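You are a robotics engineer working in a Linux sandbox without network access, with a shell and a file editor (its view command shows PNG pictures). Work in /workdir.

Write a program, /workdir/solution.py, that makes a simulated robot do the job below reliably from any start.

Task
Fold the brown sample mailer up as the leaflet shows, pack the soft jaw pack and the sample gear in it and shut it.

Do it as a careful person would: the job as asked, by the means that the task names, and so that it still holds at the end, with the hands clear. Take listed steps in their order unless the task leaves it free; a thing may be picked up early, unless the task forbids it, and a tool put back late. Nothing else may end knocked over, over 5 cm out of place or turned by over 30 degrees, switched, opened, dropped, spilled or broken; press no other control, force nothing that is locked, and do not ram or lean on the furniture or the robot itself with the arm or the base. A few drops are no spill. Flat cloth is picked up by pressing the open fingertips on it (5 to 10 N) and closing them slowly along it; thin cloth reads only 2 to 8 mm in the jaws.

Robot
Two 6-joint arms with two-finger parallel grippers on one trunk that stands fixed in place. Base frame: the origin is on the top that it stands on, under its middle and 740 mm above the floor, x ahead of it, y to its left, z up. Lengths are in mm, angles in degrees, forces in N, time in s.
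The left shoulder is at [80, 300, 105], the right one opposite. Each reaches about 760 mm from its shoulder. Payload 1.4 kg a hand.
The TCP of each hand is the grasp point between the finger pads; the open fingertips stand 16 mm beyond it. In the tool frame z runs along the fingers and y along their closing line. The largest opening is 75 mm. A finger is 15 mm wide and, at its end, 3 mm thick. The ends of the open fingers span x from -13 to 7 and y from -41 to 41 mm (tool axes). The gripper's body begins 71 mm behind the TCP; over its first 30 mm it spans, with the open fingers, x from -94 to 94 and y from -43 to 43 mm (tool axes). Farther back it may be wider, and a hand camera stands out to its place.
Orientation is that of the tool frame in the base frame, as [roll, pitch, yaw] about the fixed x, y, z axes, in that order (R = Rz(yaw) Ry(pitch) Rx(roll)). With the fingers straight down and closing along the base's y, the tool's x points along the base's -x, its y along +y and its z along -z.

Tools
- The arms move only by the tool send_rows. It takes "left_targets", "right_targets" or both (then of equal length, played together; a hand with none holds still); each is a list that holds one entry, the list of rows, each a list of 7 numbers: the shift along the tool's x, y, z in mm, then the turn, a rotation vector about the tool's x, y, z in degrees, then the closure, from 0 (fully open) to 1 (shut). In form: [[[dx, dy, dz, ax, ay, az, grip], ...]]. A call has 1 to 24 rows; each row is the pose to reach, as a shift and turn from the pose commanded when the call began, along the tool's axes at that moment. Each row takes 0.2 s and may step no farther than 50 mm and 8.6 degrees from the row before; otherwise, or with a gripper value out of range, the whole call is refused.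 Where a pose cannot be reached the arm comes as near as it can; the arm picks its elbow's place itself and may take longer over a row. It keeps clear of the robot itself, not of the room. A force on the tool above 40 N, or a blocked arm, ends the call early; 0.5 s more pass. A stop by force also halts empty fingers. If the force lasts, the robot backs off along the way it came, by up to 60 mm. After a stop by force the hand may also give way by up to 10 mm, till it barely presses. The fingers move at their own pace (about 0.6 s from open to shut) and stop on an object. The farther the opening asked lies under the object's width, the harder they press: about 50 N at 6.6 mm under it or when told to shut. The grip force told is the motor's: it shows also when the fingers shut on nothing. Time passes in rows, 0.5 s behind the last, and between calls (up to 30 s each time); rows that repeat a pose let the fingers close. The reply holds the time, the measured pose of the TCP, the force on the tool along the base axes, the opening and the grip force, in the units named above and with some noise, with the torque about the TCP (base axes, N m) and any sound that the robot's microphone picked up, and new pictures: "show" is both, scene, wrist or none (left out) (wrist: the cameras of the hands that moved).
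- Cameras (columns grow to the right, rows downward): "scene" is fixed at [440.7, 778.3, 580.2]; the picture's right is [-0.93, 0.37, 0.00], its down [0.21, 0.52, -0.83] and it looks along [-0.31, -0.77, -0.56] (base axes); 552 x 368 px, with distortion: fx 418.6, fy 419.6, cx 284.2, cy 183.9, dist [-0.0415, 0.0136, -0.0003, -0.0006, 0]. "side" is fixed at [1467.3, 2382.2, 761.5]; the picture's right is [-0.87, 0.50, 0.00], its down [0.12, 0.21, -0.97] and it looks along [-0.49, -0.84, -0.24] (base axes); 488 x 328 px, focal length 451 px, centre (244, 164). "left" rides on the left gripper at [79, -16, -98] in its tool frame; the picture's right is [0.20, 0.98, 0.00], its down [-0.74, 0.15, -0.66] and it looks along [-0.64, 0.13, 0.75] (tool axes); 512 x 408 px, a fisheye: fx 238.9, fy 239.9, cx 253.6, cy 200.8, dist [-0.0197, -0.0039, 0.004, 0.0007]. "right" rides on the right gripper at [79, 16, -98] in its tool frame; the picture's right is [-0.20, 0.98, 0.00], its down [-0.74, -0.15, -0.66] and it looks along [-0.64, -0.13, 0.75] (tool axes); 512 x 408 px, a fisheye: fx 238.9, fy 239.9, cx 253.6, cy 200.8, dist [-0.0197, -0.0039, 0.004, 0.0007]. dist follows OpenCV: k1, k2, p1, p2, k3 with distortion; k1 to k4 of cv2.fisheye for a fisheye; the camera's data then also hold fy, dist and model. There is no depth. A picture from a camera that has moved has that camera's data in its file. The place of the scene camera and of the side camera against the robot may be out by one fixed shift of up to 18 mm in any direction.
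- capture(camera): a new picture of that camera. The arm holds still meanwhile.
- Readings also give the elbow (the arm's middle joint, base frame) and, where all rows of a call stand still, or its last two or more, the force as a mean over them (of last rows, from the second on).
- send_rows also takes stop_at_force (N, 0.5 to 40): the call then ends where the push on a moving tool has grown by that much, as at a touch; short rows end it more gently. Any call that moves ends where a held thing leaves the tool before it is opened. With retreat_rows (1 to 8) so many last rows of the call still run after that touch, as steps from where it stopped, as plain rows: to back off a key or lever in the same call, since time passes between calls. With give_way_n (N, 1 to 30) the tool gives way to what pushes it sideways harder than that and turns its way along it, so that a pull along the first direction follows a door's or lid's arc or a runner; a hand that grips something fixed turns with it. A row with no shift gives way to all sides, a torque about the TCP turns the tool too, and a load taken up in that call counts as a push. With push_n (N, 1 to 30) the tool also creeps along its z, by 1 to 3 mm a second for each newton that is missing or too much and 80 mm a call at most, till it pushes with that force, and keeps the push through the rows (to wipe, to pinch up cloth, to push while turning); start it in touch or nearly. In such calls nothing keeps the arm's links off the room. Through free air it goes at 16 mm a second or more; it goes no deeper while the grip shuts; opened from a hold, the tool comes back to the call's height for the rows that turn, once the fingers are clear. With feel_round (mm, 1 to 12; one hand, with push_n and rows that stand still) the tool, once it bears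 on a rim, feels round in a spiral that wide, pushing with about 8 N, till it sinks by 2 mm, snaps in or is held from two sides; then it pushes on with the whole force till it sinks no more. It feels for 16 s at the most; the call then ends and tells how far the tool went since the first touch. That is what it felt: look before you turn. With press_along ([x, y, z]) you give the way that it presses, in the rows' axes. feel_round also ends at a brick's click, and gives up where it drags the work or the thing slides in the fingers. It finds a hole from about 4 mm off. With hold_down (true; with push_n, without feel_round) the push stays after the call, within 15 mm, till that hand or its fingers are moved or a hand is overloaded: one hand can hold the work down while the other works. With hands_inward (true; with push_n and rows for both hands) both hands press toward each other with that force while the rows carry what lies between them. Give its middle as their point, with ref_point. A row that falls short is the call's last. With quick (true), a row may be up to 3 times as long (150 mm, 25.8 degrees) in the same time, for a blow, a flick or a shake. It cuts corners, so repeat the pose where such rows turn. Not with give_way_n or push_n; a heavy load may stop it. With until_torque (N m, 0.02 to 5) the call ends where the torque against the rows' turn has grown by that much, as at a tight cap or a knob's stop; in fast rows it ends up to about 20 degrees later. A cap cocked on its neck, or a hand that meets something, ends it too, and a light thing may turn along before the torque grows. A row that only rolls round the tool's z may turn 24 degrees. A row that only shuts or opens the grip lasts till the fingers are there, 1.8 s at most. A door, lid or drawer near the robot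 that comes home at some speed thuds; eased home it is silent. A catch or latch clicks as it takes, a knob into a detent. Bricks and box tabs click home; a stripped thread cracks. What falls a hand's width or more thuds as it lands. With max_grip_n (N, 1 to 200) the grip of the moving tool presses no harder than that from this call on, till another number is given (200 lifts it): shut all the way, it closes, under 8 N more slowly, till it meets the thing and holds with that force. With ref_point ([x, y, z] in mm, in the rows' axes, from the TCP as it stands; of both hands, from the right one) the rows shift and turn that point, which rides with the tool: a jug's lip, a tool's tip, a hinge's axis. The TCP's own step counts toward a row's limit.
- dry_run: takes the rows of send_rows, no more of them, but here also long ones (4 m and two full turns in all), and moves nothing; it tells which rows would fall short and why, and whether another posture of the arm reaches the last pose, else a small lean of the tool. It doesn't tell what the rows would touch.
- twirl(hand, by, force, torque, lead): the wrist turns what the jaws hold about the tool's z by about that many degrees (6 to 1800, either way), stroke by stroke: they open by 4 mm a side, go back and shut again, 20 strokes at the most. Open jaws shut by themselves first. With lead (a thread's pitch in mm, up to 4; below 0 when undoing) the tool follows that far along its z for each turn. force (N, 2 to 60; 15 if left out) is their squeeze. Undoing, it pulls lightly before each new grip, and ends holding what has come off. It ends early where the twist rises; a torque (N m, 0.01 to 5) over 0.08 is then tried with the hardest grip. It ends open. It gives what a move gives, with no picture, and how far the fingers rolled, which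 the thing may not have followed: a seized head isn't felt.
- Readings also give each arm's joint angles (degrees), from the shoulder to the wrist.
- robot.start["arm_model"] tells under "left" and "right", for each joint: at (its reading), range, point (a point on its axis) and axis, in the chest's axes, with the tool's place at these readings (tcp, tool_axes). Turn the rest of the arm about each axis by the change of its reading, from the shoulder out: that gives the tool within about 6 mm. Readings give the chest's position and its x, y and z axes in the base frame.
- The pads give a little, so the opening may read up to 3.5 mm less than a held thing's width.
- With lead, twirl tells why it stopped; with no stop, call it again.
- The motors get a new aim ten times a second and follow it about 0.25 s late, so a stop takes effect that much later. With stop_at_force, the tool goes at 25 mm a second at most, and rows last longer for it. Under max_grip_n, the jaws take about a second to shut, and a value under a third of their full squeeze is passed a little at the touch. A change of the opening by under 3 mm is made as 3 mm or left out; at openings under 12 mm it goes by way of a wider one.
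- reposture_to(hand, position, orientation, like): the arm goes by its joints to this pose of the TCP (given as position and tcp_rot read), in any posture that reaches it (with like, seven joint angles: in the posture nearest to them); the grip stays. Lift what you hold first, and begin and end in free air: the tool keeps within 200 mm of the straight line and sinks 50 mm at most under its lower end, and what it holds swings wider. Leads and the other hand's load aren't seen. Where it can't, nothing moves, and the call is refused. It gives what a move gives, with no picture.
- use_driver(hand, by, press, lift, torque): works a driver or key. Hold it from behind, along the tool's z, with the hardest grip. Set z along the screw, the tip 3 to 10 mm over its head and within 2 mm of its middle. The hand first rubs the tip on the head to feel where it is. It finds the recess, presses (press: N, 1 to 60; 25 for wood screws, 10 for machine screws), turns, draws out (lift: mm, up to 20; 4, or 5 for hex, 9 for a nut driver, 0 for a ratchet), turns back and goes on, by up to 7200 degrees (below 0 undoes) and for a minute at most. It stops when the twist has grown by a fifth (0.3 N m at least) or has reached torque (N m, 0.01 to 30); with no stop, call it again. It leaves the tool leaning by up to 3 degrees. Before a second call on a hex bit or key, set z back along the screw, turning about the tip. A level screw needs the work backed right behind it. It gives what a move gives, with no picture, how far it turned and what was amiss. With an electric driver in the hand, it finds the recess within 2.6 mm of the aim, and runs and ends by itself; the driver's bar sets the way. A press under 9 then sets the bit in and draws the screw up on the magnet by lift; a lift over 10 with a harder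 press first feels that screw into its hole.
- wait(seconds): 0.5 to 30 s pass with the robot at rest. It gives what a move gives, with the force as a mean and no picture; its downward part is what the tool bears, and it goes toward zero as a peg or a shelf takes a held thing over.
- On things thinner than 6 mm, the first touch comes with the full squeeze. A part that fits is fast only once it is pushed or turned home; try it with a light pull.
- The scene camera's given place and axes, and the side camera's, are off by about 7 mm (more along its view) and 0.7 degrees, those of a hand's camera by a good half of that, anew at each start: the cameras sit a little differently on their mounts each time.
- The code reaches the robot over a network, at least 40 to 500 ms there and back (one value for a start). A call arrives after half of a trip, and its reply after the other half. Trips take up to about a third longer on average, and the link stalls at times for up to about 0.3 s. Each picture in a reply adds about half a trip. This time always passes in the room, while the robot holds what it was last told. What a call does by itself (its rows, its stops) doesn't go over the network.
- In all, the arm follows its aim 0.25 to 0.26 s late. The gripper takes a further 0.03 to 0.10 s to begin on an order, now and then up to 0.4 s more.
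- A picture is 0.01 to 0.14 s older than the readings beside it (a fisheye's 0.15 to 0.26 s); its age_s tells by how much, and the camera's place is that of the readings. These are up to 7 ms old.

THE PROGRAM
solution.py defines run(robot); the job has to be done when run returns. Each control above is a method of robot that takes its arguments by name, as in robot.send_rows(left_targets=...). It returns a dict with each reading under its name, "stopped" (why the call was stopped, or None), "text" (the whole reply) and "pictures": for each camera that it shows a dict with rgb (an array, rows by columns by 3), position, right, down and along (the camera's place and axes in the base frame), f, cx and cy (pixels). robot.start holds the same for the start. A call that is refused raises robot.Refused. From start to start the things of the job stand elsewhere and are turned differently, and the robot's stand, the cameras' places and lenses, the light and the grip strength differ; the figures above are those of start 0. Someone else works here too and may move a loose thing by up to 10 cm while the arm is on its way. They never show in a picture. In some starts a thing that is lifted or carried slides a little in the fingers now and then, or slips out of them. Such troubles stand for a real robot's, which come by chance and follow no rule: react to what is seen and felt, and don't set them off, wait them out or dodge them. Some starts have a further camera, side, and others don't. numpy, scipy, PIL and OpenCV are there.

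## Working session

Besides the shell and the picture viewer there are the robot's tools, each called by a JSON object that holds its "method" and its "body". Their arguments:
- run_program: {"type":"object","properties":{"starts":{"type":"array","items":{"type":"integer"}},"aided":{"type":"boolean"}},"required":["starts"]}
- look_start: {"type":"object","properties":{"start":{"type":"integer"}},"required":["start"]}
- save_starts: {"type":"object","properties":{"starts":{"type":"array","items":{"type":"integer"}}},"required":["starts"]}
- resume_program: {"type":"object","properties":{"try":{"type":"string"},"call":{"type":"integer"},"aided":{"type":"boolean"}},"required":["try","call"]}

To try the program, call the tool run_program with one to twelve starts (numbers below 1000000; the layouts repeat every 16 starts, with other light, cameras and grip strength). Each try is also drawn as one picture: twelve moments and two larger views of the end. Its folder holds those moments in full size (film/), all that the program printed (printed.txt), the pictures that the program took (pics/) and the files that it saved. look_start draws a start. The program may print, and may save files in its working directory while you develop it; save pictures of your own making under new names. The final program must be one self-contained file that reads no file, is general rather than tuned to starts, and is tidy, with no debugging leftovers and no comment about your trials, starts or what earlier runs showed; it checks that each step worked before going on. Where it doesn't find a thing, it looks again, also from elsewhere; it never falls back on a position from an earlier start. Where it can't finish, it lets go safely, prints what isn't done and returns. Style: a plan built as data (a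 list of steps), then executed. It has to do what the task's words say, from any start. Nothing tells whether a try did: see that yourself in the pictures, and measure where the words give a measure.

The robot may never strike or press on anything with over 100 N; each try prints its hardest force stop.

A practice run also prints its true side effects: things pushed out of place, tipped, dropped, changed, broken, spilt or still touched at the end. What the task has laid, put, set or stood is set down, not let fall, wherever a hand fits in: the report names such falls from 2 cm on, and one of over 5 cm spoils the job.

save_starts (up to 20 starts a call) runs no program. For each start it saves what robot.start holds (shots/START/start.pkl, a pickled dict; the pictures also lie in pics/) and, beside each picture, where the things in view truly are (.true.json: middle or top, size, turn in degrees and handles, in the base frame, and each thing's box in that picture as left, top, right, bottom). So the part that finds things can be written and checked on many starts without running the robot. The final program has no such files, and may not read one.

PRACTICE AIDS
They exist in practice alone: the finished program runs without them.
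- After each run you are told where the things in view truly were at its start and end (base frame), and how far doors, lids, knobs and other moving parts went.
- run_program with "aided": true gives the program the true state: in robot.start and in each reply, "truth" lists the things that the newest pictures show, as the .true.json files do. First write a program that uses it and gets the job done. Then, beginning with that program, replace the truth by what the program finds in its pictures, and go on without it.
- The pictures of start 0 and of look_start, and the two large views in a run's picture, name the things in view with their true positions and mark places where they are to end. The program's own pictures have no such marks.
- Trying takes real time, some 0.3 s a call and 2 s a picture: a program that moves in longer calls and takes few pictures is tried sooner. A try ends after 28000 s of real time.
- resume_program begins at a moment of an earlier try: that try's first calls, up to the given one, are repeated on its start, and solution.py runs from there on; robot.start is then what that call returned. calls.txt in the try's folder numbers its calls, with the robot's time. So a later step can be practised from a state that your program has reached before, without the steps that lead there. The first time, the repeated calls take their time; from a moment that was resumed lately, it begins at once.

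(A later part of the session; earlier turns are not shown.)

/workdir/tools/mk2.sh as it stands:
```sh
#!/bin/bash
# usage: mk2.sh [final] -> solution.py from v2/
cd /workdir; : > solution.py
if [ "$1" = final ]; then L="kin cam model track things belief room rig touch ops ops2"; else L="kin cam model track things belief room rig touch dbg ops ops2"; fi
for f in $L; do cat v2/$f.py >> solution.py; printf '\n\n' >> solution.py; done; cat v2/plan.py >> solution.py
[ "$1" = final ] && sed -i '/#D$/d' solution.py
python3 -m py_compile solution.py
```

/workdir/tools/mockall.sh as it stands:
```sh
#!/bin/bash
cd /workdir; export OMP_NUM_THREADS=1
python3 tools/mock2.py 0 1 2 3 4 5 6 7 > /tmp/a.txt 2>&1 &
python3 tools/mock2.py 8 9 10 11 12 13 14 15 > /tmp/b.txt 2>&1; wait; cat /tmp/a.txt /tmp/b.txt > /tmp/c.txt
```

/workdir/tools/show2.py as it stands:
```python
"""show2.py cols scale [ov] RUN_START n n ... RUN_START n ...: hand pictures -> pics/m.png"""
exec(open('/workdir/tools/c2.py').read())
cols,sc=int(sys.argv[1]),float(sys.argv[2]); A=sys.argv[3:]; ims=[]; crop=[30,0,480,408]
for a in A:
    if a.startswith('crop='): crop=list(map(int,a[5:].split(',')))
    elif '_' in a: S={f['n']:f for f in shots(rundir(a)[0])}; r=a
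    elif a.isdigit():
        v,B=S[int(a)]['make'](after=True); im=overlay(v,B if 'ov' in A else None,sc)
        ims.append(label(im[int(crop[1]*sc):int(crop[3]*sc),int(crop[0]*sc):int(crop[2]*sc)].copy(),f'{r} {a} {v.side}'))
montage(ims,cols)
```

```bash
cd /workdir; cat v2/ops.py
```

```text
# ---------------------------------------------------------------- Steps: getting about and looking

PIVOT, SIDEWAYS, FACING = (285, 35), (260, 100, 90), (285, 0, 180)
WATCH = [((300, 300, 120), 75, 25, 10), ((280, 200, 140), 85, 15, 10), ((400, 230, 130), 105, 30, 10), ((260, 220, 120), 50, 25, 10)]


def spoke(deg):
    return np.array([np.cos(np.radians(deg)), 0, np.sin(np.radians(deg))])


def worker(g):
    """With the front wall towards the robot: the hand on the mailer's side g."""
    return "right" if g > 0 else "left"


def side_part(g, part):
    return f"{'left' if g > 0 else 'right'} {part}"


def go_watch(rig, s, point, yaw, ahead, aside):
    """Turns the open hand inward at a point given for the left hand."""
    g = SIGN[s]
    aim = rig.on_table(hand(np.multiply(point, (1, g, 1)), -g * yaw, ahead, g * aside), 75)
    if any(apart(rig.aim(s).T, aim.T) > 5) or rig.width[s] < 75:
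        rig.travel(s, aim)


def park(rig, *sides):
    for s in sides:
        go_watch(rig, s, *WATCH[0])


def approach(rig, s, aim, **options):
    """Goes to an aim near the card, and makes sure that the mailer is where it was."""
    rig.travel(s, aim, **options)
    if not rig.look(s) and not rig.look(OTHER[s]):
        raise Trouble("the mailer is not where it was")


def hold(rig, s, aim, force):
    rig.travel(s, raised(aim, 25))
    rig.move({s: [raised(aim, 4), aim, pressing(aim, -force * Z)]}, 10)


def let_go(rig, s, z=50):
    aim = Aim(rig.aim(s).T, rig.width[s])
    rig.move({s: [aim, raised(aim, 6), raised(aim, z)]})


def release(rig, s, width=30, away=None):
    """Opens the fingers and draws them back, or shifts them away."""
    aim = Aim(rig.aim(s).T, rig.width[s])
    free = aim._replace(width=width)
    rig.move({s: [aim, free, free, free, backed(free, 65) if away is None else shifted(free, away)]})


def grip_card(rig, s, around, what):
    """Brings the open fingers round a flap, and shuts them on it."""
    rig.move({s: [around]})
    rig.shut(s)
    if not 1 < rig.opening(s) < 5:
        raise Trouble(f"the {s} hand has no hold of {what}")


def find_mailer(rig):
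    """Each hand finds the flat blank and sees it from several sides, which tells the errors of its arm."""
    rig.belief.put((250, 0, 0), 100, 30)
    for s, g in SIGN.items():
        views = []
        for watch in WATCH[1:] + WATCH[:1]:
            go_watch(rig, s, *watch)
            views.append(rig.picture(s))
            if rig.seek(views[-1:], 130, 60) or rig.seek(views[-1:], 160, 180):
                break
        else:
            return False
        for x, y, z, *turn in [(285, 170, 90, 80, 15, 0), (335, 150, 70, 115, 20, 15), (255, 160, 70, 55, 10, -15), (315, 150, 60, 90, 25, 0)]:
            go_watch(rig, s, (x, y + 0.6 * g * rig.belief.place()[1], z), *turn)
            views.append(rig.picture(s))
            rig.study(views[-1])
        park(rig, s)
        if not rig.belief.see_fingertips(views):
            return False
    return all([rig.look(s) for s in SIDES])


def locate(rig):
    """Finds the mailer again after it may have been moved."""
    rig.belief.shake(6, 3)
    for watch in WATCH[:1] + WATCH[2:]:
        for s in SIDES:
            go_watch(rig, s, *watch)
        views = [rig.picture(s) for s in SIDES]
        if all([rig.study(view) for view in views]) or rig.seek(views, 40, 15) or rig.seek(views, 130, 45):
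            return
    raise Trouble("the mailer is not to be found")


def fold_angle(rig, name, *sides):
    """The angle of a fold; if it has yet to be seen, these hands look from where they are, and then both from elsewhere."""
    first = sides[0] if sides else "left"
    for s, watch in [(s, None) for s in sides] + [(s, watch) for watch in WATCH for s in (first, OTHER[first])]:
        if name not in rig.belief.unsure():
            break
        if watch:
            park(rig, OTHER[s])
            go_watch(rig, s, *watch)
        rig.look(s)
    if name in rig.belief.unsure():
        raise Trouble(f"the {name} is not to be seen")
    return rig.belief.angles()[name]


def stations(start, goal):
    """The places that the mailer passes on its way: it makes large turns where its flaps have room."""
    turn = wrapped(goal[2] - start[2])
    stops = [start, (*PIVOT, start[2] + turn / 3), (*PIVOT, start[2] + turn), (*goal[:2], start[2] + turn)]
    stops = np.array(stops if abs(turn) > 25 else stops[::3], float)
    return np.vstack([np.linspace(a, b, 2 + int(max(norm((b - a)[:2]) / 15, abs(b - a)[2] / 5)))[1:] for a, b in zip(stops, stops[1:])])


def carry(rig, places):
    """Takes the standing front wall between the fingers, and slides the mailer along these places as far as one grip allows."""
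    M, rest = rig.belief.mailer(), fold_angle(rig, "front")

    def grasp(g, y, ahead, wall=90, width=0):
        return mirrored(Aim(hand((57, y, 1.5) + 36 * spoke(wall), 90, ahead), width), g)

    def around(*grip):
        return grasp(*grip, rest, 40)

    def path(*grip):
        return [Aim(inv(M) @ place_at(*p) @ grasp(*grip).T, 0) for p in places]

    def reach(s, *grip):
        ease = np.minimum.accumulate([20, rig.ease(s, [around(*grip), raised(around(*grip), 45)])] + [
            rig.ease(s, [aim, raised(aim, 45)]) for aim in path(*grip)])[2:]
        return (ease > 6).sum(), ease[max((ease > 6).sum() - 1, 0)]

    (count, _), s, *grip = max((reach(s, g, y, ahead), s, g, y, ahead) for s in SIDES for g in (1, -1) for y, ahead in ((-35, 8), (35, 8), (-45, 20)))
    if not count:
        raise Trouble("the front wall is out of reach")
    rig.note(f"carry {s} {grip} {count}/{len(places)}")  #D
    park(rig, OTHER[s])
    approach(rig, s, raised(around(*grip), 45), max_grip_n=30)
    grip_card(rig, s, around(*grip), "the front wall")
    M = rig.belief.mailer()
    rig.move({s: [grasp(*grip)] + path(*grip)[:count]}, 20, 6.5)
    rig.belief.x[Belief.PLACE] = places[count - 1]
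    rig.belief.shake(4, 2)
    rig.belief.loosen(["front", "back"], 3)
    rig.move({s: [grasp(*grip, 84)] + [around(*grip)] * 3 + [raised(around(*grip), 45)]})
    if not rig.look(s):
        locate(rig)


def bring(rig, goal, mm):
    """Slides the mailer to a place, unless it is within so many mm of it and a third as many degrees."""
    for _ in range(5):
        place = rig.belief.place()
        if norm(place[:2] - goal[:2]) < mm and abs(wrapped(place[2] - goal[2])) < mm / 3:
            return True
        carry(rig, stations(place, goal))
    raise Trouble("the mailer does not come to its place")


# ---------------------------------------------------------------- Steps: the walls

# edge: a frame on a flap's edge, with x outward. length: from there to the flap's crease. way: which way round the hand is.
# shut: the opening to ask for, which squeezes the flap without letting the finger jump out of the crease.
Pinch = namedtuple("Pinch", "edge length shut way ahead", defaults=[0])


def pinch(P, angle, width, down=0, lift=0, inward=0, low=0, out=0):
    """One fingertip is at the flap's edge, the other in its crease."""
    F = P.edge @ pose(p=(out - P.length, 0, CARD)) @ pose(rot(Y, np.degrees((CARD + low) / P.length) - angle))
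    aim = pressing(Aim(F @ hand((P.length / 2, 0, P.ahead / 12), 90 * P.way, P.ahead), width), -down * Z, F[:3, 3])
    return pressing(aim, F[:3, 2] * lift - F[:3, 0] * inward, moved(F, X * P.length))


def pinch_up(rig, name, ways, angle):
    """Tilts a flat flap up by its edge and its crease until it keeps a bend, so that a finger can get under it; ways are hands with pinches."""
    ways = sorted(ways, key=lambda way: -rig.ease(way[0], [pinch(way[1], 0, 60), pinch(way[1], angle, 60), raised(pinch(way[1], 12, 60), 35)]))
    s, P = ways[rig.attempt // 3 % len(ways)]
    rig.note(f"{s} {P.edge[:2, 3]} {P.way}")  #D
    wide, shut = P.length + (1, 3, 0)[rig.attempt % 3], P.shut - rig.attempt % 2
    park(rig, OTHER[s])
    approach(rig, s, raised(pinch(P, 12, 75), 35), max_grip_n=50)
    rig.move({s: [raised(pinch(P, 0, wide, out=5), 8)]}, 15)
    rig.move({s: [pinch(P, 0, wide, low=1.5, out=5), pinch(P, 0, wide, 0, -2, 0, 1.5, 5)]}, 4, max_grip_n=11)
    for out in (-7, -11, -15):
        rig.move({s: [pinch(P, 0, wide, 0, -2, 1.2, 1.5, out)]}, 4)
        pushed = (inv(P.edge) @ rig.tips(s))[:3, 3] * (1, 1, 0) + X * wide / 2
        rig.note(f"at{pushed[0]:.1f}")  #D
        if pushed[0] < -3:
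            break
    P = P._replace(edge=P.edge @ pose(p=pushed))
    rig.move({s: [pinch(P, 0, wide, 5, -2, 2, 1), pinch(P, 0, wide, 16, -2, 2.5, 0.5)] + [pinch(P, 0, shut, 16, -2, 2.5, 0.5)] * 4})
    rig.note(f"w{rig.opening(s)} z{rig.tips(s)[2, 3]:.1f}")  #D
    rig.belief.feel_height(s, rig.joints(s), 0)
    rig.move({s: [pinch(P, a, shut, 16, a / 20, 3) for a in (angle / 2, angle)]}, 60, 5, max_grip_n=13)
    rig.wait(4)
    rig.note(f"w{rig.opening(s)} g{rig.last[s + '_grasp_force']}")  #D
    held = rig.last[s + "_grasp_force"] > 3
    free = pinch(P, angle, 75)
    rig.move({s: [pinch(P, angle, shut, 8), pressing(free, -3 * Z), free, raised(free, 5), raised(pinch(P, angle - 10, 75), 45)]})
    rig.belief.shake(6, 2)
    rig.belief.expect(name, *((0.4 * angle, 2.5) if held else (3, 6)))
    return rig.look(s) and held or fold_angle(rig, name, s) > 0.3 * angle


def lift_front(rig):
    return pinch_up(rig, "front", [(s, Pinch(pose(p=(117.5, y, 0)), 60.5, 54.3, way)) for s in SIDES for y in (-70, -35, 35, 70) for way in (1, -1)], 38)


def lift_tuck(rig):
    return pinch_up(rig, "tuck", [("right", Pinch(pose(rot(Z, 180), (-283, y, 0)), 56, 48, 1, 8)) for y in (-30, 0, 30)], 32)


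def lift_side(rig, g):
    return pinch_up(rig, side_part(g, "inner"), [(worker(g), Pinch(pose(rot(Z, 90 * g), (36, 225.7 * g, 0)), 58.5, 52.5, g, 10))], 33)


def raise_front(rig):
    """One hand holds the base, the other bends the front wall far beyond upright, since it springs back."""
    if fold_angle(rig, "front") < 8 and not lift_front(rig):
        return False
    rest, top = fold_angle(rig, "front"), 136 + 2 * rig.attempt

    def push(g, angle, bearing=True):
        p = (57, -50, 1.5) + np.interp(angle, [60, 110], [60, 54]) * spoke(angle) + 1.5 * spoke(angle - 90) - np.interp(angle, [0, 20, 60, 110], [-4, 15, 14, -2]) * Z
        aim = Aim(hand(p, 90, np.interp(angle, [60, 130], [28, 20])) @ pose(p=(0, 37.5, 0)), 75)
        force = (0.1 + (angle - rest) / 35) * spoke(angle + 90) - np.interp(angle, [40, 90], [4.5, 0]) * X
        return mirrored(pressing(aim, force * bearing, p), g)

    holder = Aim(hand((-45, 62, 3), -90, 34), 75)
    s = max(SIDES, key=lambda s: min(rig.ease(s, [push(-SIGN[s], a) for a in (20, 90, top)]), rig.ease(OTHER[s], [mirrored(holder, -SIGN[s])])))
    g = -SIGN[s]
    park(rig, OTHER[s])
    approach(rig, s, shifted(push(g, rest - 3, False), (15, 0, 50)))
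    hold(rig, OTHER[s], mirrored(holder, g), 18)
    rig.belief.expect("front", 78, 6)
    rig.move({s: [shifted(push(g, rest - 3, False), (12, 0, 0))]}, 20)
    rig.move({s: [push(g, rest)] * 4}, 10)
    rig.spy(s, "butt")  #D
    rig.move({s: [push(g, a) for a in np.linspace(rest, 50, 9)]}, 10)
    rig.spy(s, "50")  #D
    rig.move({s: [push(g, a) for a in np.linspace(50, top, 10)]}, 10)
    rig.wait(5)
    back = [push(g, a, False) for a in np.arange(top, 65, -12)]
    rig.move({s: back + [shifted(back[-1], (12, 0, 0)), shifted(back[-1], (12, 0, 45))]}, 20)
    let_go(rig, OTHER[s], 70)
    rig.belief.shake(3, 2)
    rig.belief.loosen(["left front ear", "right front ear"], 3)
    return fold_angle(rig, "front", OTHER[s], s) > 66


def raise_back(rig):
    """While the left hand holds the base, the shut right one swings tuck flap and lid up until they stay, and then bends the back wall far over."""
    rest, y, top = fold_angle(rig, "back"), -55, 156
    if rig.attempt and rest < 8 and fold_angle(rig, "tuck") < 8 and not lift_tuck(rig):
        return False
    holder = Aim(hand((18, y, 3), -90, 0, -27), 0)

    def push(angle, bearing=True, force=0):
        lean = 90 - np.interp(angle, [32, 47, 70, 90, 138], [22, 18, 26, 38, 52])
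        return pressing(touch({"back": angle}, "back", (-109, y), (-90, 0, lean), 0 if bearing else None), force * spoke(-66))

    def poke(x, z, slope):
        return Aim(hand((x, y, z), -90, 0, 90 - slope), 0)

    rig.travel("left", raised(holder, 70))
    first = 32 if rest < 45 else rest - 8
    approach(rig, "right", poke(-300, 50, 45) if rest < 45 else shifted(push(first, False), (-60, 0, 20)))
    hold(rig, "left", holder, 16)
    for name, angle, doubt in [("back", 87, 6), ("lid", -24, 7), ("tuck", 5, 7), ("left back ear", -35, 9), ("right back ear", -35, 9)]:
        rig.belief.expect(name, angle, doubt)
    if rest < 45:
        rig.move({"right": [poke(*p) for p in [(-296, 8, 36), (-288, 3, 36), (-268, 3, 36), (-258, 35, 25), (-230, 72, 18)]]}, 12)
        rig.move({"right": [poke(*p) for p in [(-195, 102, 16), (-152, 128, 16), (-96, 150, 22), (-44, 150, 30)]]}, 15)
        rig.wait(3)
        rig.spy("right", "swung")  #D
        rig.move({"right": [poke(*p) for p in [(-96, 150, 22), (-160, 120, 16), (-205, 70, 16), (-200, 22, 22)]]})
        rig.spy("right", "left")  #D
    rig.move({"right": [push(first, False)]}, 15)
    rig.spy("right", "in")  #D
    rig.move({"right": [push(a) for a in np.linspace(first, 130, 12)]}, 10)
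    for force in (27, 30, 33):
        rig.move({"right": [push(top, force=force)]}, 10)
        rig.wait(5)
        rig.spy("right", "squashed")  #D
        x, _, z = rig.tips("right")[:3, 3]
        if z < 0.46 * (x + 57):
            break
    back = [push(a, False) for a in np.linspace(top, 72, 6)]
    rig.move({"right": back + [shifted(back[-1], (-60, 0, 20)), poke(-220, 120, 60), poke(-280, 140, 60)]}, 20)
    let_go(rig, "left", 70)
    rig.belief.shake(3, 2)
    park(rig, "right", "left")
    return 85 - rig.attempt < fold_angle(rig, "back", "left", "right") < 97


def fold_ear(rig, g, wall):
    s, name, top = worker(g), side_part(g, wall + " ear"), {"front": 143, "back": 151}[wall] + 2 * rig.attempt
    upright, rest = rig.belief.angles()[wall], rig.belief.angles()[name]
    start, end = {"front": ((88, 312, -5, -24), (78, 299, 46, -26)), "back": ((-92, 153, -9, 48), (-80, 153, 30, 28))}[wall]

    def push(angle, gap=0):
        x, *turn = np.add(start, np.subtract(end, start) * max(angle, 0) / top)
        angles = {wall: upright + np.interp(angle, [0, 45, 90, top], [0, 7, 3, -6]) * (not gap), f"left {wall} ear": angle}
        return mirrored(touch(angles, f"left {wall} ear", (x, 138), turn, None if gap else rest, gap), g)

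    first, free = max(rest, -15), push(70, 6)
    behind = shifted(push(first, 13), (first - rest) * np.array([-0.85, -0.25 * g, 0]))
    rig.travel(s, shifted(behind, (0, 45 * g, 12)) if wall == "back" and rest < 30 else raised(backed(behind, 30), 55))
    rig.belief.expect(name, 87, 6)
    rig.move({s: [behind]})
    rig.move({s: [push(a) for a in np.linspace(first, top, 11)]}, 12)
    rig.wait(4)
    rig.move({s: [push(120, 0.1), push(90, 0.1), free, raised(backed(free, 30), 45)]})
    rig.belief.shake(2, 1)
    rig.belief.loosen([wall], 4)
    rig.look(s)


def fold_ears(rig, g):
    """The far hand holds the base while the hand on side g bends both ears in."""
    s, holder = worker(-g), mirrored(Aim(hand((6, -29, 3), 90, 33, 5), 0), g)
    walls = [wall for wall in ("back", "front") if fold_angle(rig, side_part(g, wall + " ear")) < 83]
    park(rig, worker(g))
    approach(rig, s, shifted(holder, (10, -50 * g, 110)))
    hold(rig, s, holder, 16)
    for wall in walls:
        fold_ear(rig, g, wall)
    let_go(rig, s, 40)
    rig.move({s: [shifted(holder, (10, -50 * g, 110))]})
    return all(fold_angle(rig, side_part(g, wall + " ear"), s) > 83 - 2 * rig.attempt for wall in walls)


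def hold_front(rig, g, y, lean):
    """The hand that isn't on side g takes the front wall, sets it at an angle and presses it down."""
    s = worker(-g)

    def grasp(wall, width=0, down=0):
        aim = Aim(pose(rot(Y, 90 - wall), (57, -y, 1.5)) @ hand((0, 0, 34), 90, 35), width)
        return mirrored(pressing(aim, -down * Z, (57, 10 - y, 0)), g)

    approach(rig, s, backed(grasp(fold_angle(rig, "front"), 30), 60), max_grip_n=40)
    grip_card(rig, s, grasp(rig.belief.angles()["front"], 30), "the front wall")
    rig.move({s: [grasp(lean), grasp(lean, 0, 12)]})
    rig.belief.expect("front", lean, 3)
    rig.belief.shake(3, 1)


def hold_ears(rig, g):
    """The hand that isn't on side g clamps both ears on its own side, so that neither the front nor the back wall can lean out."""
    s = worker(-g)

    def grasp(wall, width=0, down=0, x=-22, z=26):
        T = pose(rot(Y, wall - 90), (-57, 0, 0)) @ hand((x + 57, 96.5, z), 180, 22)
        return mirrored(pressing(Aim(T, width), -down * Z, (x, 84, 0)), -g)

    park(rig, s)
    hold_front(rig, -g, 30, 87)
    approach(rig, s, raised(grasp(fold_angle(rig, "back"), 30), 55), max_grip_n=16)
    grip_card(rig, s, grasp(rig.belief.angles()["back"], 30), "the back ear")
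    rig.move({s: [grasp(92, 0, 10)] * 6}, 4)
    rig.spy(s, "righted")  #D
    if rig.tips(s)[2, 3] > grasp(86).T[2, 3]:
        raise Trouble("the back wall does not come upright")
    rig.move({s: [grasp(92, 0, 2)] + [grasp(92, 20)] * 3}, max_grip_n=45)
    grip_card(rig, s, grasp(90, 20, 0, -2, 14), "the ears")
    rig.move({s: [grasp(90, 0, 10, -2, 14)]})
    for name, angle in [("back", 87), (side_part(-g, "front ear"), 89), (side_part(-g, "back ear"), 89)]:
        rig.belief.expect(name, angle, 3)
    release(rig, OTHER[s])
    rig.spy(s, "clamped")  #D


# Rolling a side in: the leading fingertip's y and z, the hand's lean, the opening, and the force along y and z.
ROLL = np.array([(242, 5, 48, 0, 0, 0), (210, 3, 49, 0, 0, 0), (190, 50, 55, 0, 0, 0.3), (150, 86, 55, 45, -0.2, 0), (112, 96, 55, 58, -0.4, -0.2),
                 (85, 95, 52, 60, -0.5, -0.4), (62, 86, 43, 60, -0.4, -0.9), (50, 55, 17, 56, -0.2, -1.5), (71, 30, 0, 32, -0.6, -1.5), (90, 21, 0, 10, -1, -1)])


def row_at(table, u):
    return [np.interp(u, range(len(table)), column) for column in table.T]


def roll_side(rig, g):
    """Lifts the outer wall, rolls the inner wall over the ears, and squeezes and presses the two until the tabs click."""
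    s, first = worker(g), rig.belief.angles()[side_part(-g, "outer")] < 80

    def roll(u):
        y, z, lean, width, *force = row_at(ROLL, u)
        x, ahead = (np.interp(u, [1, 4, 6, 8], values) for values in ([15, 29, 24, -34], [0, 12, 21, 48]))
        T = pose(rot(X, -lean), (x, y, z)) @ hand((0, 0, 0), 180, ahead)
        return mirrored(pressing(Aim(T @ pose(p=(0, -width / 2, 0)), width), (0, *force)), g)

    def astride(z, down=0):
        """The shut fingers lie along both sides of the wall, and the palm's edge is over its top."""
        return mirrored(pressing(Aim(hand((-34, 95, z), 180, 48), 0), -down * Z, (40, 93, 65)), g)

    if fold_angle(rig, side_part(g, "outer")) > 80:
        return True
    if all(fold_angle(rig, side_part(g, part)) < 7 for part in ("outer", "inner")) and not lift_side(rig, g):
        return False
    park(rig, s)
    if first:
        hold_ears(rig, g)
    else:
        hold_front(rig, g, 55, 88)
    approach(rig, s, raised(roll(0), 50), max_grip_n=15)
    rig.note(f"walls {rig.belief.angles()['front']:.1f} {rig.belief.angles()['back']:.1f}")  #D
    rig.belief.expect(side_part(g, "outer"), 50, 20)
    rig.move({s: [roll(0)]})
    rig.move({s: [roll(u) for u in np.linspace(0, 5, 21)[1:]]}, 12)
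    rig.spy(s, "roll5")  #D
    rig.belief.expect(side_part(g, "top"), 35, 4.5)
    rig.belief.expect(side_part(g, "inner"), 60, 20)
    rig.move({s: [roll(u) for u in np.linspace(5, 9, 17)[1:]]}, 12)
    rig.spy(s, "roll9")  #D
    holder, clicks, z = rig.aim(OTHER[s]), rig.clicks, 20
    for turn in range(6):
        try:
            rig.move({s: [astride(z)] * 5}, max_grip_n=50)
            rig.spy(s, "squeezed")  #D
            together = rig.opening(s) < 11
            rig.move({s: [astride(z)] * 3}, max_grip_n=5)
            if together:
                z = 11
                rig.move({s: [astride(z, min(22 + 2 * turn, 27))] * 4}, 12)
                rig.spy(s, "pressed")  #D
                if rig.clicks < clicks + 2:
                    rig.move({s: [rig.aim(s)] * 4}, max_grip_n=50)
                rig.move({s: [astride(z, 2)]}, max_grip_n=5)
        except Trouble:
            # The jolt of the wall as it snaps in can stop a call.
            rig.move({OTHER[s]: [holder]})
            together = False
        if together and rig.clicks > clicks + 1:
            break
    seated = rig.clicks > clicks
    if seated:
        for part in ("outer", "top", "inner", "front ear", "back ear"):
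            rig.belief.expect(side_part(g, part), 90, 1.5)
        for name in ("front", "back"):
            rig.belief.expect(name, 89, 2)
    if first:
        for wall in ("front", "back"):
            rig.belief.expect(side_part(-g, wall + " ear"), 87, 4)
        if not seated:
            rig.belief.expect("front", 70, 8)
    release(rig, s, 40)
    release(rig, OTHER[s])
    rig.belief.shake(4, 2)
    park(rig, s)
    if not rig.look(s):
        locate(rig)
    return fold_angle(rig, side_part(g, "outer")) > 80
```

```bash
cd /workdir; cat v2/belief.py v2/dbg.py; cat tools/mock2.py | head -150
```

```text
# ---------------------------------------------------------------- What is known of the arms and the mailer

FOLDS = NAMES[1:]


def slopes(f, x, h=0.01):
    y = f(x)
    return np.array([(f(x + h * e) - y) / h for e in np.eye(len(x))]).T


class Belief:
    """A Kalman filter over each arm's hidden errors, the mailer's place and the angles of its folds."""

    JOINTS = {"left": slice(0, 6), "right": slice(18, 24)}
    STAND = {"left": slice(6, 12), "right": slice(24, 30)}
    MOUNT = {"left": slice(12, 18), "right": slice(30, 36)}
    PLACE, ANGLES = slice(36, 39), slice(39, None)

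    def __init__(self, mounts):
        arm = [1, 0.5, 0.7, 2.5, 1.5, 1.7, 3, 3, 2, 0.2, 0.4, 0.5, 4, 4, 6, 0.4, 0.4, 0.4]
        self.P = np.diag(np.r_[arm, arm, 10, 10, 3, np.full(len(FOLDS), 0.2)] ** 2)
        self.x = np.zeros(len(self.P))
        for s in SIDES:
            self.x[self.STAND[s]] = (0, 0, -1.5, 0, -0.7, 0)
        self.mounts = mounts

    def mailer(self, x=None):
        return place_at(*(self.x if x is None else x)[self.PLACE])

    def place(self):
        return self.x[self.PLACE].copy()

    def angles(self):
        return dict(zip(FOLDS, self.x[self.ANGLES]))

    def unsure(self):
        """The folds that have yet to be sought in a picture, with their doubts."""
        return {name: doubt for name, doubt in zip(FOLDS, np.sqrt(self.P.diagonal()[self.ANGLES])) if doubt > 5}

    def known_panels(self):
        return list(set(range(len(NAMES))).difference(*map(borne_by, self.unsure())))

    def tool(self, s, q, x=None):
        """Where the tool truly is when the joints read q."""
        x = self.x if x is None else x
        return nudge(np.eye(4), x[self.STAND[s]]) @ fk(s, q + x[self.JOINTS[s]])

    def joints(self, s, T):
        """What the joints read when the tool truly is at T."""
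        return ik(s, inv(nudge(np.eye(4), self.x[self.STAND[s]])) @ T) - self.x[self.JOINTS[s]]

    def mount(self, s, x=None):
        return nudge(self.mounts[s], (self.x if x is None else x)[self.MOUNT[s]])

    def eye(self, s, q, x=None):
        """The hand's camera in the mailer's frame."""
        return inv(self.mailer(x)) @ self.tool(s, q, x) @ self.mount(s, x)

    def measure(self, f, value, doubt):
        H = slopes(f, self.x)
        K = self.P @ H.T @ inv(H @ self.P @ H.T + np.diag(np.full(len(H), doubt) ** 2))
        self.x = self.x + K @ (value - f(self.x))
        self.P = self.P - K @ H @ self.P

    def see_fingertips(self, views):
        """Takes in where most pictures of one hand show its open fingertips; False if too few agree."""
        view, s = views[0], views[0].side
        tips = [(6, k * (view.opening / 2 + 1.2), 15.5) for k in (1, -1)]
        found = np.array([pixels for pixels in (find_fingertips(view, self.mount(s), view.opening) for view in views) if pixels is not None])
        if len(found) < 2:
            return False
        alike = norm(found[:, None] - found, axis=3) < 1.5
        if alike.sum(1).max(0).min() < 2:
            return False
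        pixels = [found[alike[alike[..., k].sum(1).argmax(), :, k], k].mean(0) for k in (0, 1)]
        self.measure(lambda x: view.project(tips, self.mount(s, x)).ravel(), np.ravel(pixels), 0.3)
        return True

    def feel_height(self, s, q, z):
        """Takes in that the fingertips bear on something of a known height."""
        self.measure(lambda x: (self.tool(s, q, x) @ TIP)[2, 3:], z, 1.0)

    def shake(self, mm, deg):
        """The mailer may have slid."""
        self.P[self.PLACE, self.PLACE] += np.diag([mm, mm, deg]) ** 2

    def loosen(self, names, deg):
        """These folds may have changed."""
        for name in names:
            i = self.ANGLES.start + FOLDS.index(name)
            self.P[i, i] = max(self.P[i, i], deg ** 2)

    def assume(self, i, value, doubt):
        self.x[i], self.P[i], self.P[:, i] = value, 0, 0
        self.P[i, i] = doubt ** 2

    def put(self, place, mm, deg):
        for k, doubt in enumerate((mm, mm, deg)):
            self.assume(self.PLACE.start + k, place[k], doubt)

    def moved_to(self, place):
        """A copy of the belief that has the mailer roughly at another place."""
        other = copy.deepcopy(self)
        other.put(place, 12, 4)
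        return other

    def expect(self, name, angle, doubt):
        self.assume(self.ANGLES.start + FOLDS.index(name), angle, doubt)

    def fit(self, view):
        """Fits a picture of the mailer; accept() takes the result in."""
        s, q = view.side, view.joints
        T, angles = self.eye(s, q), self.x[self.ANGLES]
        H = slopes(lambda x: np.r_[difference(T, self.eye(s, q, x)), x[self.ANGLES]], self.x)
        S = H @ self.P @ H.T + np.diag(np.r_[[0.6] * 3, [0.25] * 3, [0.3] * len(FOLDS)] ** 2)
        spread = 1.5 * np.sqrt(np.trace(S[:3, :3])) + 4 * np.sqrt(np.trace(S[3:6, 3:6]))
        reaches = [r for r in (20, 12) if r < 2.5 * spread] + [7, 4, 2.5]

        def state(d):
            return nudge(T, d), dict(zip(FOLDS, angles + d[6:]))

        fit = fit_card(view, state, self.known_panels(), S, reaches)
        K = self.P @ H.T @ inv(S)
        return dict(fit, state=state(fit["x"]), mean=self.x + K @ fit["x"], spread=self.P - K @ (S - fit["cov"]) @ K.T)

    def accept(self, fit):
        self.x, self.P = fit["mean"], fit["spread"]
import pickle, glob, time, os, sys
np.set_printoptions(precision=1, suppress=True, linewidth=200)
LOG, MARKS, TRUE, SWAP = [], {}, {}, {"left": "right", "right": "left"}
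VERBOSE = os.path.exists("/workdir/verbose")


def my_name(n):
    n = n.replace("brown sample mailer", "").strip()
    if not n: return "M"
    w = [SWAP.get(x, x) for x in n.split() if x != "wall"]
    if "wing" in w: w = [x for x in w if x != "lid"]
    if "tuck" in w: w = ["tuck"]
    return " ".join(w)


def short(n):
    return n if " " not in n else "".join(w[0] for w in n.split())


Plain = Rig


class Rig(Plain):
    n, tag, t0 = 0, "", time.time()

    def __init__(self, robot):
        self.fresh, self.notes = {}, []
        if os.path.exists("/workdir/resume.txt"):
            run, name, *at = open("/workdir/resume.txt").read().split()
            state, belief, last = pickle.load(open(glob.glob(f"/workdir/runs/{run}*/marks.pkl")[0], "rb"))[name]
            self.__dict__.update(state); self.robot, self.last = robot, last
            self.things, self.inside = ({globals()[k]: v for k, v in d.items()} for d in (self.things, self.inside))
            if "cast" not in state: self.cast = {s: View(pickle.load(open(f"/workdir/shots/{run.split('start')[1]}/start.pkl", "rb"))["pictures"][s]).colour_cast() for s in SIDES}
            self.belief = Belief.__new__(Belief); self.belief.__dict__.update(belief)
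            if at:
                for l in pickle.load(open(glob.glob(f"/workdir/runs/{run}*/log.pkl")[0], "rb")):
                    if l["n"] > int(at[0]): break
                    self.last.update(l["d"]); self.width = dict(l["width"]); self.belief.x = l["fits"][-1][3] if l.get("fits") else l["x"]
                    if l["P"] is not None: self.belief.P = l["P"]
                self.n = int(at[0]); self.settle()
        else:
            Plain.__init__(self, robot)

    def call(self, name, **args):
        self.n += 1
        reply = Plain.call(self, name, **args)
        t = reply.get("truth") or []
        if isinstance(t, dict): t = t.get("things", t)
        if reply.get("pictures"):
            self.fresh = {my_name(x["name"]): x for x in t}; TRUE.update(self.fresh)
        for l in reply["text"].split("\n"):
            if any(w in l for w in ("stopped", "heard", "out of reach")): self.note(f"{self.n}!{l[:70]}")
        d = {k: v for k, v in reply.items() if k not in ("arm_model", "pictures", "truth")}
        LOG.append(dict(n=self.n, tag=self.tag, name=name, d=d, x=self.belief.x.copy(), P=self.belief.P.copy() if reply.get("pictures") else None, mounts=self.belief.mounts,
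                        pics={s: {k: v for k, v in p.items() if k != "rgb"} for s, p in (reply.get("pictures") or {}).items()}, fresh=self.fresh if reply.get("pictures") else {},
                        goal=dict(self.goal), width=dict(self.width), load=dict(self.load), clock=time.time()))
        return reply

    def note(self, text):
        self.notes.append(text)

    def study(self, view):
        ok = Plain.study(self, view)
        f = self.belief.fit(view); LOG[-1].setdefault("fits", []).append((view.side, f["score"], int(f["seen"].sum()), self.belief.x.copy()))
        if not ok or f["score"] < 0.6: self.note(f"{self.n}{view.side[0]}:{f['score']:.2f}/{f['seen'].sum()}")
        return ok

    def spy(self, s, tag=""):
        """a picture only for the log (does not count as a look)"""
        self.picture(s); told = self.__dict__.setdefault("told", {}); o = []
        for n in FOLDS:
            if n in self.fresh and abs(self.fresh[n]["now"] - told.get(n, 0)) >= 2:
                told[n] = self.fresh[n]["now"]; o.append(f"{short(n)}={told[n]:.0f}")
        T = self.tips(s)[:3, 3]; v = lambda a: ",".join(f"{x:.0f}" for x in a)
        self.note(f"\n   {self.n} {tag} {s[0]}({v(T)}) e({v(T - self.aim(s).T[:3, 3])}) w{self.opening(s)} " + " ".join(o))

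    def status(self):
        o, A, U = [], self.belief.angles(), self.belief.unsure(); told = self.__dict__.setdefault("told", {})
        if "M" in TRUE:
            e = self.belief.place() - (*TRUE["M"]["centre"][:2], TRUE["M"]["yaw"] - 90); e[2] = (e[2] + 90) % 180 - 90
            if abs(e).max() > 8 or abs(e[2]) > 2.5 or TRUE["M"]["tilt"]: o.append(f"Merr{e} tilt{TRUE['M']['tilt']}")
        for n in FOLDS:
            v = TRUE[n]["now"] if n in TRUE else A[n]
            wrong = abs(v - A[n]) > 4 or n in U
            if abs(v - told.get(n, 0)) >= 3 or wrong != told.get(n + "?", False):
                told[n], told[n + "?"] = v, wrong; o.append(f"{short(n)}={v:.0f}" + (f"[{A[n]:.0f}{'?' * (n in U)}]" if wrong else ""))
        o += self.notes; self.notes = []
        return " ".join(o)

    def mark(self, name):
        state = {k: v for k, v in self.__dict__.items() if k not in ("robot", "belief", "last")}
        for key in ("things", "inside"): state[key] = {"PACK" if t is PACK else "GEAR": v for t, v in state[key].items()}
        MARKS[str(name)] = copy.deepcopy((state, self.belief.__dict__, {k: v for k, v in self.last.items() if k != "pictures"}))

    def save(self):
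        pickle.dump(LOG, open("log.pkl", "wb")); pickle.dump(MARKS, open("marks.pkl", "wb"))
        print(f"real {time.time() - Rig.t0:.0f}s cpu {time.process_time():.0f}s")
"""Kinematic mock for v2: no vision; beliefs are taken as true. usage: mock2.py start..."""
import sys,os,pickle,json,time,numpy as np
from scipy.spatial.transform import Rotation as Rot
def load(n):
    G={'__name__':'sol'}; exec(open('/workdir/solution.py').read(),G); pose=G['pose']
    class Mock:
        class Refused(Exception): pass
        def __init__(s,n):
            s.start=pickle.load(open(f'/workdir/shots/{n}/start.pkl','rb'))
            T={t['name']:t for c in ('scene','left','right','side') if os.path.exists(f'/workdir/shots/{n}/pics/000_{c}.true.json') for t in json.load(open(f'/workdir/shots/{n}/pics/000_{c}.true.json'))['things']}
            s.truth=T
            s.T={h:pose(Rot.from_euler('xyz',s.start[h+'_tcp_rot'],degrees=True).as_matrix(),s.start[h+'_position']) for h in G['SIDES']}; s.g={h:0 for h in s.T}; s.t=0; s.n=0
        def rep(s):
            s.n+=1; d=dict(s.start); d['time']=round(s.t,1); d['text']='heard: click'*0; d['stopped']=None; d['pictures']={}
            for h in s.T:
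                d[h+'_position']=list(s.T[h][:3,3]); d[h+'_tcp_rot']=list(Rot.from_matrix(s.T[h][:3,:3]).as_euler('xyz',degrees=True)); d[h+'_gripper_width']=75*(1-s.g[h]); d[h+'_grasp_force']=20
            return d
        def reposture_to(s,**k): return s.rep()
        def send_rows(s,left_targets=None,right_targets=None,**k):
            for h,r in (('left',left_targets),('right',right_targets)):
                if r: n=len(r[0]); r=r[0][-1]; s.T[h]=G['nudge'](s.T[h],np.array(r)); s.g[h]=r[6]
            s.t+=.5+.2*n; return s.rep()
        def capture(s,camera): d=s.rep(); d['pictures']={camera:s.start['pictures'][camera]}; return d
        def wait(s,seconds): s.t+=seconds; return s.rep()
    m=Mock(n); R=G['Rig']; t=m.truth['brown sample mailer']; place=(*t['centre'][:2],t['yaw']-90); first=[1]
    def study(self,view):
        for k in self.belief.unsure(): self.belief.expect(k,self.belief.angles()[k],1)
        return True
    def seek(self,*a):
        if first: self.belief.put(place,1,1); first.pop()
        return study(self,None)
    R.study,R.seek=study,seek; G['Belief'].see_fingertips=lambda *a:True; G['Belief'].feel_height=lambda *a:None; R.save=lambda s:None
    route=G['Room'].route; m.slow=[]
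    def timed(self,qa,qb,w):
        t0=time.time(); f=sys._getframe(2); where=f'{f.f_back.f_code.co_name}>{f.f_code.co_name}:{f.f_lineno}'
        q,ws=route(self,qa,qb,w); g=self.gaps(q,ws).min(1); dt=time.time()-t0
        if dt>0.5 or g.min()<9: print(f'   route {where} {self.side} {dt:.1f}s n={len(q)} gap {g[0]:.0f}/{g.min():.0f}/{g[-1]:.0f}')
        return q,ws
    G['Room'].route=timed
    return G,m
if __name__=='__main__':
    os.chdir('/tmp')
    for n in map(int,sys.argv[1:]):
        G,m=load(n); G['TRUE'].update({k:v for k,v in m.truth.items() if 'mailer' not in k}); t0=time.time()
        if os.environ.get('QUIET'): G['print']=lambda *a,**k:None
        if os.path.exists('/workdir/tools/mockhook.py'): exec(open('/workdir/tools/mockhook.py').read())
        G['run'](m); print('mock',n,'done',m.n,'calls',round(m.t),'s; real',round(time.time()-t0))
```

```bash
cd /workdir; ls runs | tail -8; ls runs/076_start12* | head -20; cat tools/mockhook.py; cat tools/c2.py; cat tools/mocksum.sh; cat runs/076_start12*/printed.txt
```

```text
073_start3
074_start3
075_start10
075_start7
076_start10
076_start12
cal.pkl
cal2.pkl
calls.txt
film
film.png
log.pkl
marks.pkl
pics
printed.txt
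solution.py
def hook(G,m):
    R=G['Rig']; truth={t:np.array([*m.truth[t.name]['centre'][:2],m.truth[t.name]['yaw']]) for t in (G['PACK'],G['GEAR'])}
    G['find_thing']=lambda view,t,about,reach,floor=0:((0.95,truth[t].copy()) if abs(truth[t][:2]-about[:2]).max()<reach else (0,None))
    G['litter']=lambda v,s,*a:np.zeros(len(s)); G['grip_card']=lambda rig,s,a,w:(rig.move({s:[a]}),rig.shut(s)); R.spy=lambda *a:None; R.save=lambda *a:None
    G['convey']=lambda rig,s,aims,mm:rig.move({s:aims},mm)
    put=G['put_down']
    def put_down(rig,s,aim,*a):
        T=rig.belief.mailer()@aim.T; truth[rig.held[s]]=np.r_[T[:2,3],0]; put(rig,s,aim,*a)
    G['put_down']=put_down
    move,command=R.move,R.command; Q={}
    def cmd(self,s,q,load): Q.setdefault(s,[]).append(q); return command(self,s,q,load)
    def mv(self,paths,*a,**k):
        Q.clear(); w=dict(self.width); move(self,paths,*a,**k); f=sys._getframe(1); out={}
        if k.get('max_grip_n')==50 and f.f_code.co_name=='roll_side': self.clicks+=2
        for s,q in Q.items():
            q=np.array(q); lim=np.minimum(q-G['LO'],G['HI']-q).min(0)
            if lim.min()<float(os.environ.get("LIM",7)): out[f'{s[0]}q{lim.argmin()+1}']=round(lim.min())
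            o=G['OTHER'][s]; balls=[p[0] for p in G['arm_balls'](o,[self.goal[o]],self.width[o])]
            balls+=[(x,y,0,t.size[1]/2) for t,(x,y,_) in self.things.items() if f.f_code.co_name not in('take','convey','<lambda>','put_down')]
            g=G['Room'](s,balls).gaps(q,self.width[s]); nf=2*len(G['FINGER_BALLS'])
            if g[:,nf:].min()<5: out[s[0]+'body']=(round(g[:,nf:].min()),int(g[:,nf:].min(0).argmin()))
        if out and not os.environ.get('NOMARGIN'): print(f'   {f.f_back.f_code.co_name}>{f.f_code.co_name}:{f.f_lineno} {out}')
    R.move,R.command=mv,cmd
    if not os.environ.get('LOUD'): G['print']=lambda *a,**k:print(*a) if a and str(a[0])[:3] in('Cou','Not','  f') else None
hook(G,m)
def hook2(G,m):
    hs=G['hold_side']
    def hold_side(rig,g):
        try: hs(rig,g)
        except G['Trouble'] as t:
            if 'slid' not in str(t): raise
    G['hold_side']=hold_side
hook2(G,m)
import sys, pickle, json, glob, os, time
for f in ('kin','cam','model','track','belief','room','rig','touch','things'):
    if os.path.exists(f'/workdir/v2/{f}.py'): exec(open(f'/workdir/v2/{f}.py').read())
np.set_printoptions(precision=1,suppress=True,linewidth=200)
def reading(d,s): return pose(Rotation.from_euler('xyz',d[s+'_tcp_rot'],degrees=True).as_matrix(),d[s+'_position'])
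def rundir(r):
    r=str(r); a=r.split('_'); return sorted(glob.glob(f'/workdir/runs/{int(a[0]):03d}_start'+(a[1] if len(a)>1 else '*')))
_C={}
def cast_of(run,s):
    if os.environ.get('NOCAST'): return 0.01
    if (run,s) not in _C:
        n=run.split('start')[1]; f=f'/workdir/shots/{n}/start.pkl'
        _C[run,s]=View(pickle.load(open(f,'rb'))['pictures'][s]).colour_cast() if os.path.exists(f) else pickle.load(open(run+'/marks.pkl','rb'))['0'][0]['cast'][s]
    return _C[run,s]
def shots(run):
    """every hand picture of a run dir: view (with pose), belief before it, truth"""
    L=pickle.load(open(run+'/log.pkl','rb')); T={}; last={}
    files=iter(sorted(f for f in glob.glob(run+'/pics/*.png') if '/000_' not in f)[-sum(len(l['pics']) for l in L):])
    for l in L:
        T.update(l['fresh']); last.update(l['d']); l['d']=dict(last)
        for s,p in l['pics'].items():
            def make(l=l,s=s,p=p,after=False,file=next(files)):
                B=Belief(l['mounts']); B.x=l['x'].copy(); B.P=l['P'].copy()
                if after and l.get('fits'): B.x=l['fits'][-1][3].copy()
                v=View(dict(p,rgb=cv2.imread(file)[...,::-1]),cast_of(run,s)); v.opening=l['d'][s+'_gripper_width']; v.side=s; v.joints=ik(s,reading(l['d'],s)); v.T=B.mailer()@B.eye(s,v.joints)
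                for g in (1,-1): v.hide((FINGER_CORNERS+(0,l['d'][s+'_gripper_width']/2,0))*(1,g,1),B.mount(s))
                return v,B
            yield dict(run=run[14:],n=l['n'],s=s,make=make,true=dict(T),fresh=l['fresh'],l=l)
def overlay(view,B,sc=1):
    im=cv2.resize(view.rgb[...,::-1],None,fx=sc,fy=sc,interpolation=cv2.INTER_CUBIC if sc>1 else cv2.INTER_AREA)
    if B is not None:
        m=match_edges(view,B.eye(view.side,view.joints),B.angles(),range(len(NAMES)),3)
        for p,g,s in zip(m['uv'],m['found']&(abs(m['offset'])<1.3),m['seen']):
            if s: cv2.circle(im,tuple(int(round((v+.5)*sc-.5)) for v in p),1 if sc>1 else 0,(0,255,0) if g else (0,0,255),-1)
    return im
def label(im,t): cv2.putText(im,t,(3,14),0,.5,(0,255,255),1); return im
def montage(ims,cols,out='/workdir/pics/m.png'):
    h=max(i.shape[0] for i in ims);w=max(i.shape[1] for i in ims); W=np.zeros((h*((len(ims)+cols-1)//cols),w*cols,3),np.uint8)
    for k,i in enumerate(ims): W[h*(k//cols):h*(k//cols)+i.shape[0],w*(k%cols):w*(k%cols)+i.shape[1]]=i
    cv2.imwrite(out,W)
#!/bin/bash
cd /workdir; tools/mk2.sh; LOUD=1 tools/mockall.sh; grep -E "^(Cou|Not|Trace|[A-Za-z]*Error)" /tmp/c.txt | cut -c1-150 | uniq | head -30; grep -c "folded, packed" /tmp/c.txt
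grep -E "^   [a-z_<>]+:" /tmp/c.txt | sort | awk '{k=$1; if(!(k in c))e[k]=$0; c[k]++} END{for(k in c)print c[k],e[k]}' | sort -k2
0@26 
1@40 pack 0.98 [ 0. -3.] pack 0.93 [-1. -1.] aside [310. 370.   0.]
Could not make room on the side of the sample gear yet: a pose was out of reach.
  48 gear 0.88 [-2. -1.] 46!right hand out of reach, approached as far as the arm can: row 2 (row 
Could not make room on the side of the sample gear yet: a pose was out of reach.
  60 gear 0.88 [-2. -1.] 58!right hand out of reach, approached as far as the arm can: row 2 (row 
Could not make room on the side of the sample gear yet: a pose was out of reach.
  72 gear 0.87 [-2. -2.] 70!right hand out of reach, approached as far as the arm can: row 2 (row 
Could not make room on the side of the sample gear yet: a pose was out of reach.
  89 gear 0.88 [-1. -1.] gear 0.86 [0. 0.] aside [ 320. -390.   58.] 87!right hand out of reach, approached as far as the arm can: row 6 (row 
Not done: make room on the side of the sample gear; lift the front wall; stand the front wall up; lift the tuck flap; stand the back wall up; lift the edge of the first side; lift the edge of the second side; fold in the ears of the second side; fold in the ears of the first side; roll in the first side; roll in the second side; pack the soft jaw pack; pack the sample gear; fold in the first wing; fold in the second wing; bend the tuck flap; shut the lid.
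real 156s cpu 11s
```

```bash
cd /workdir; python3 tools/show2.py 3 1 76_12 43 45 81 83 2>&1 | tail -3; ls shots/12/pics
```

```text
000_left.json
000_left.png
000_left.true.json
000_right.json
000_right.png
000_right.true.json
000_scene.json
000_scene.png
000_scene.true.json
000_side.json
000_side.png
000_side.true.json
```

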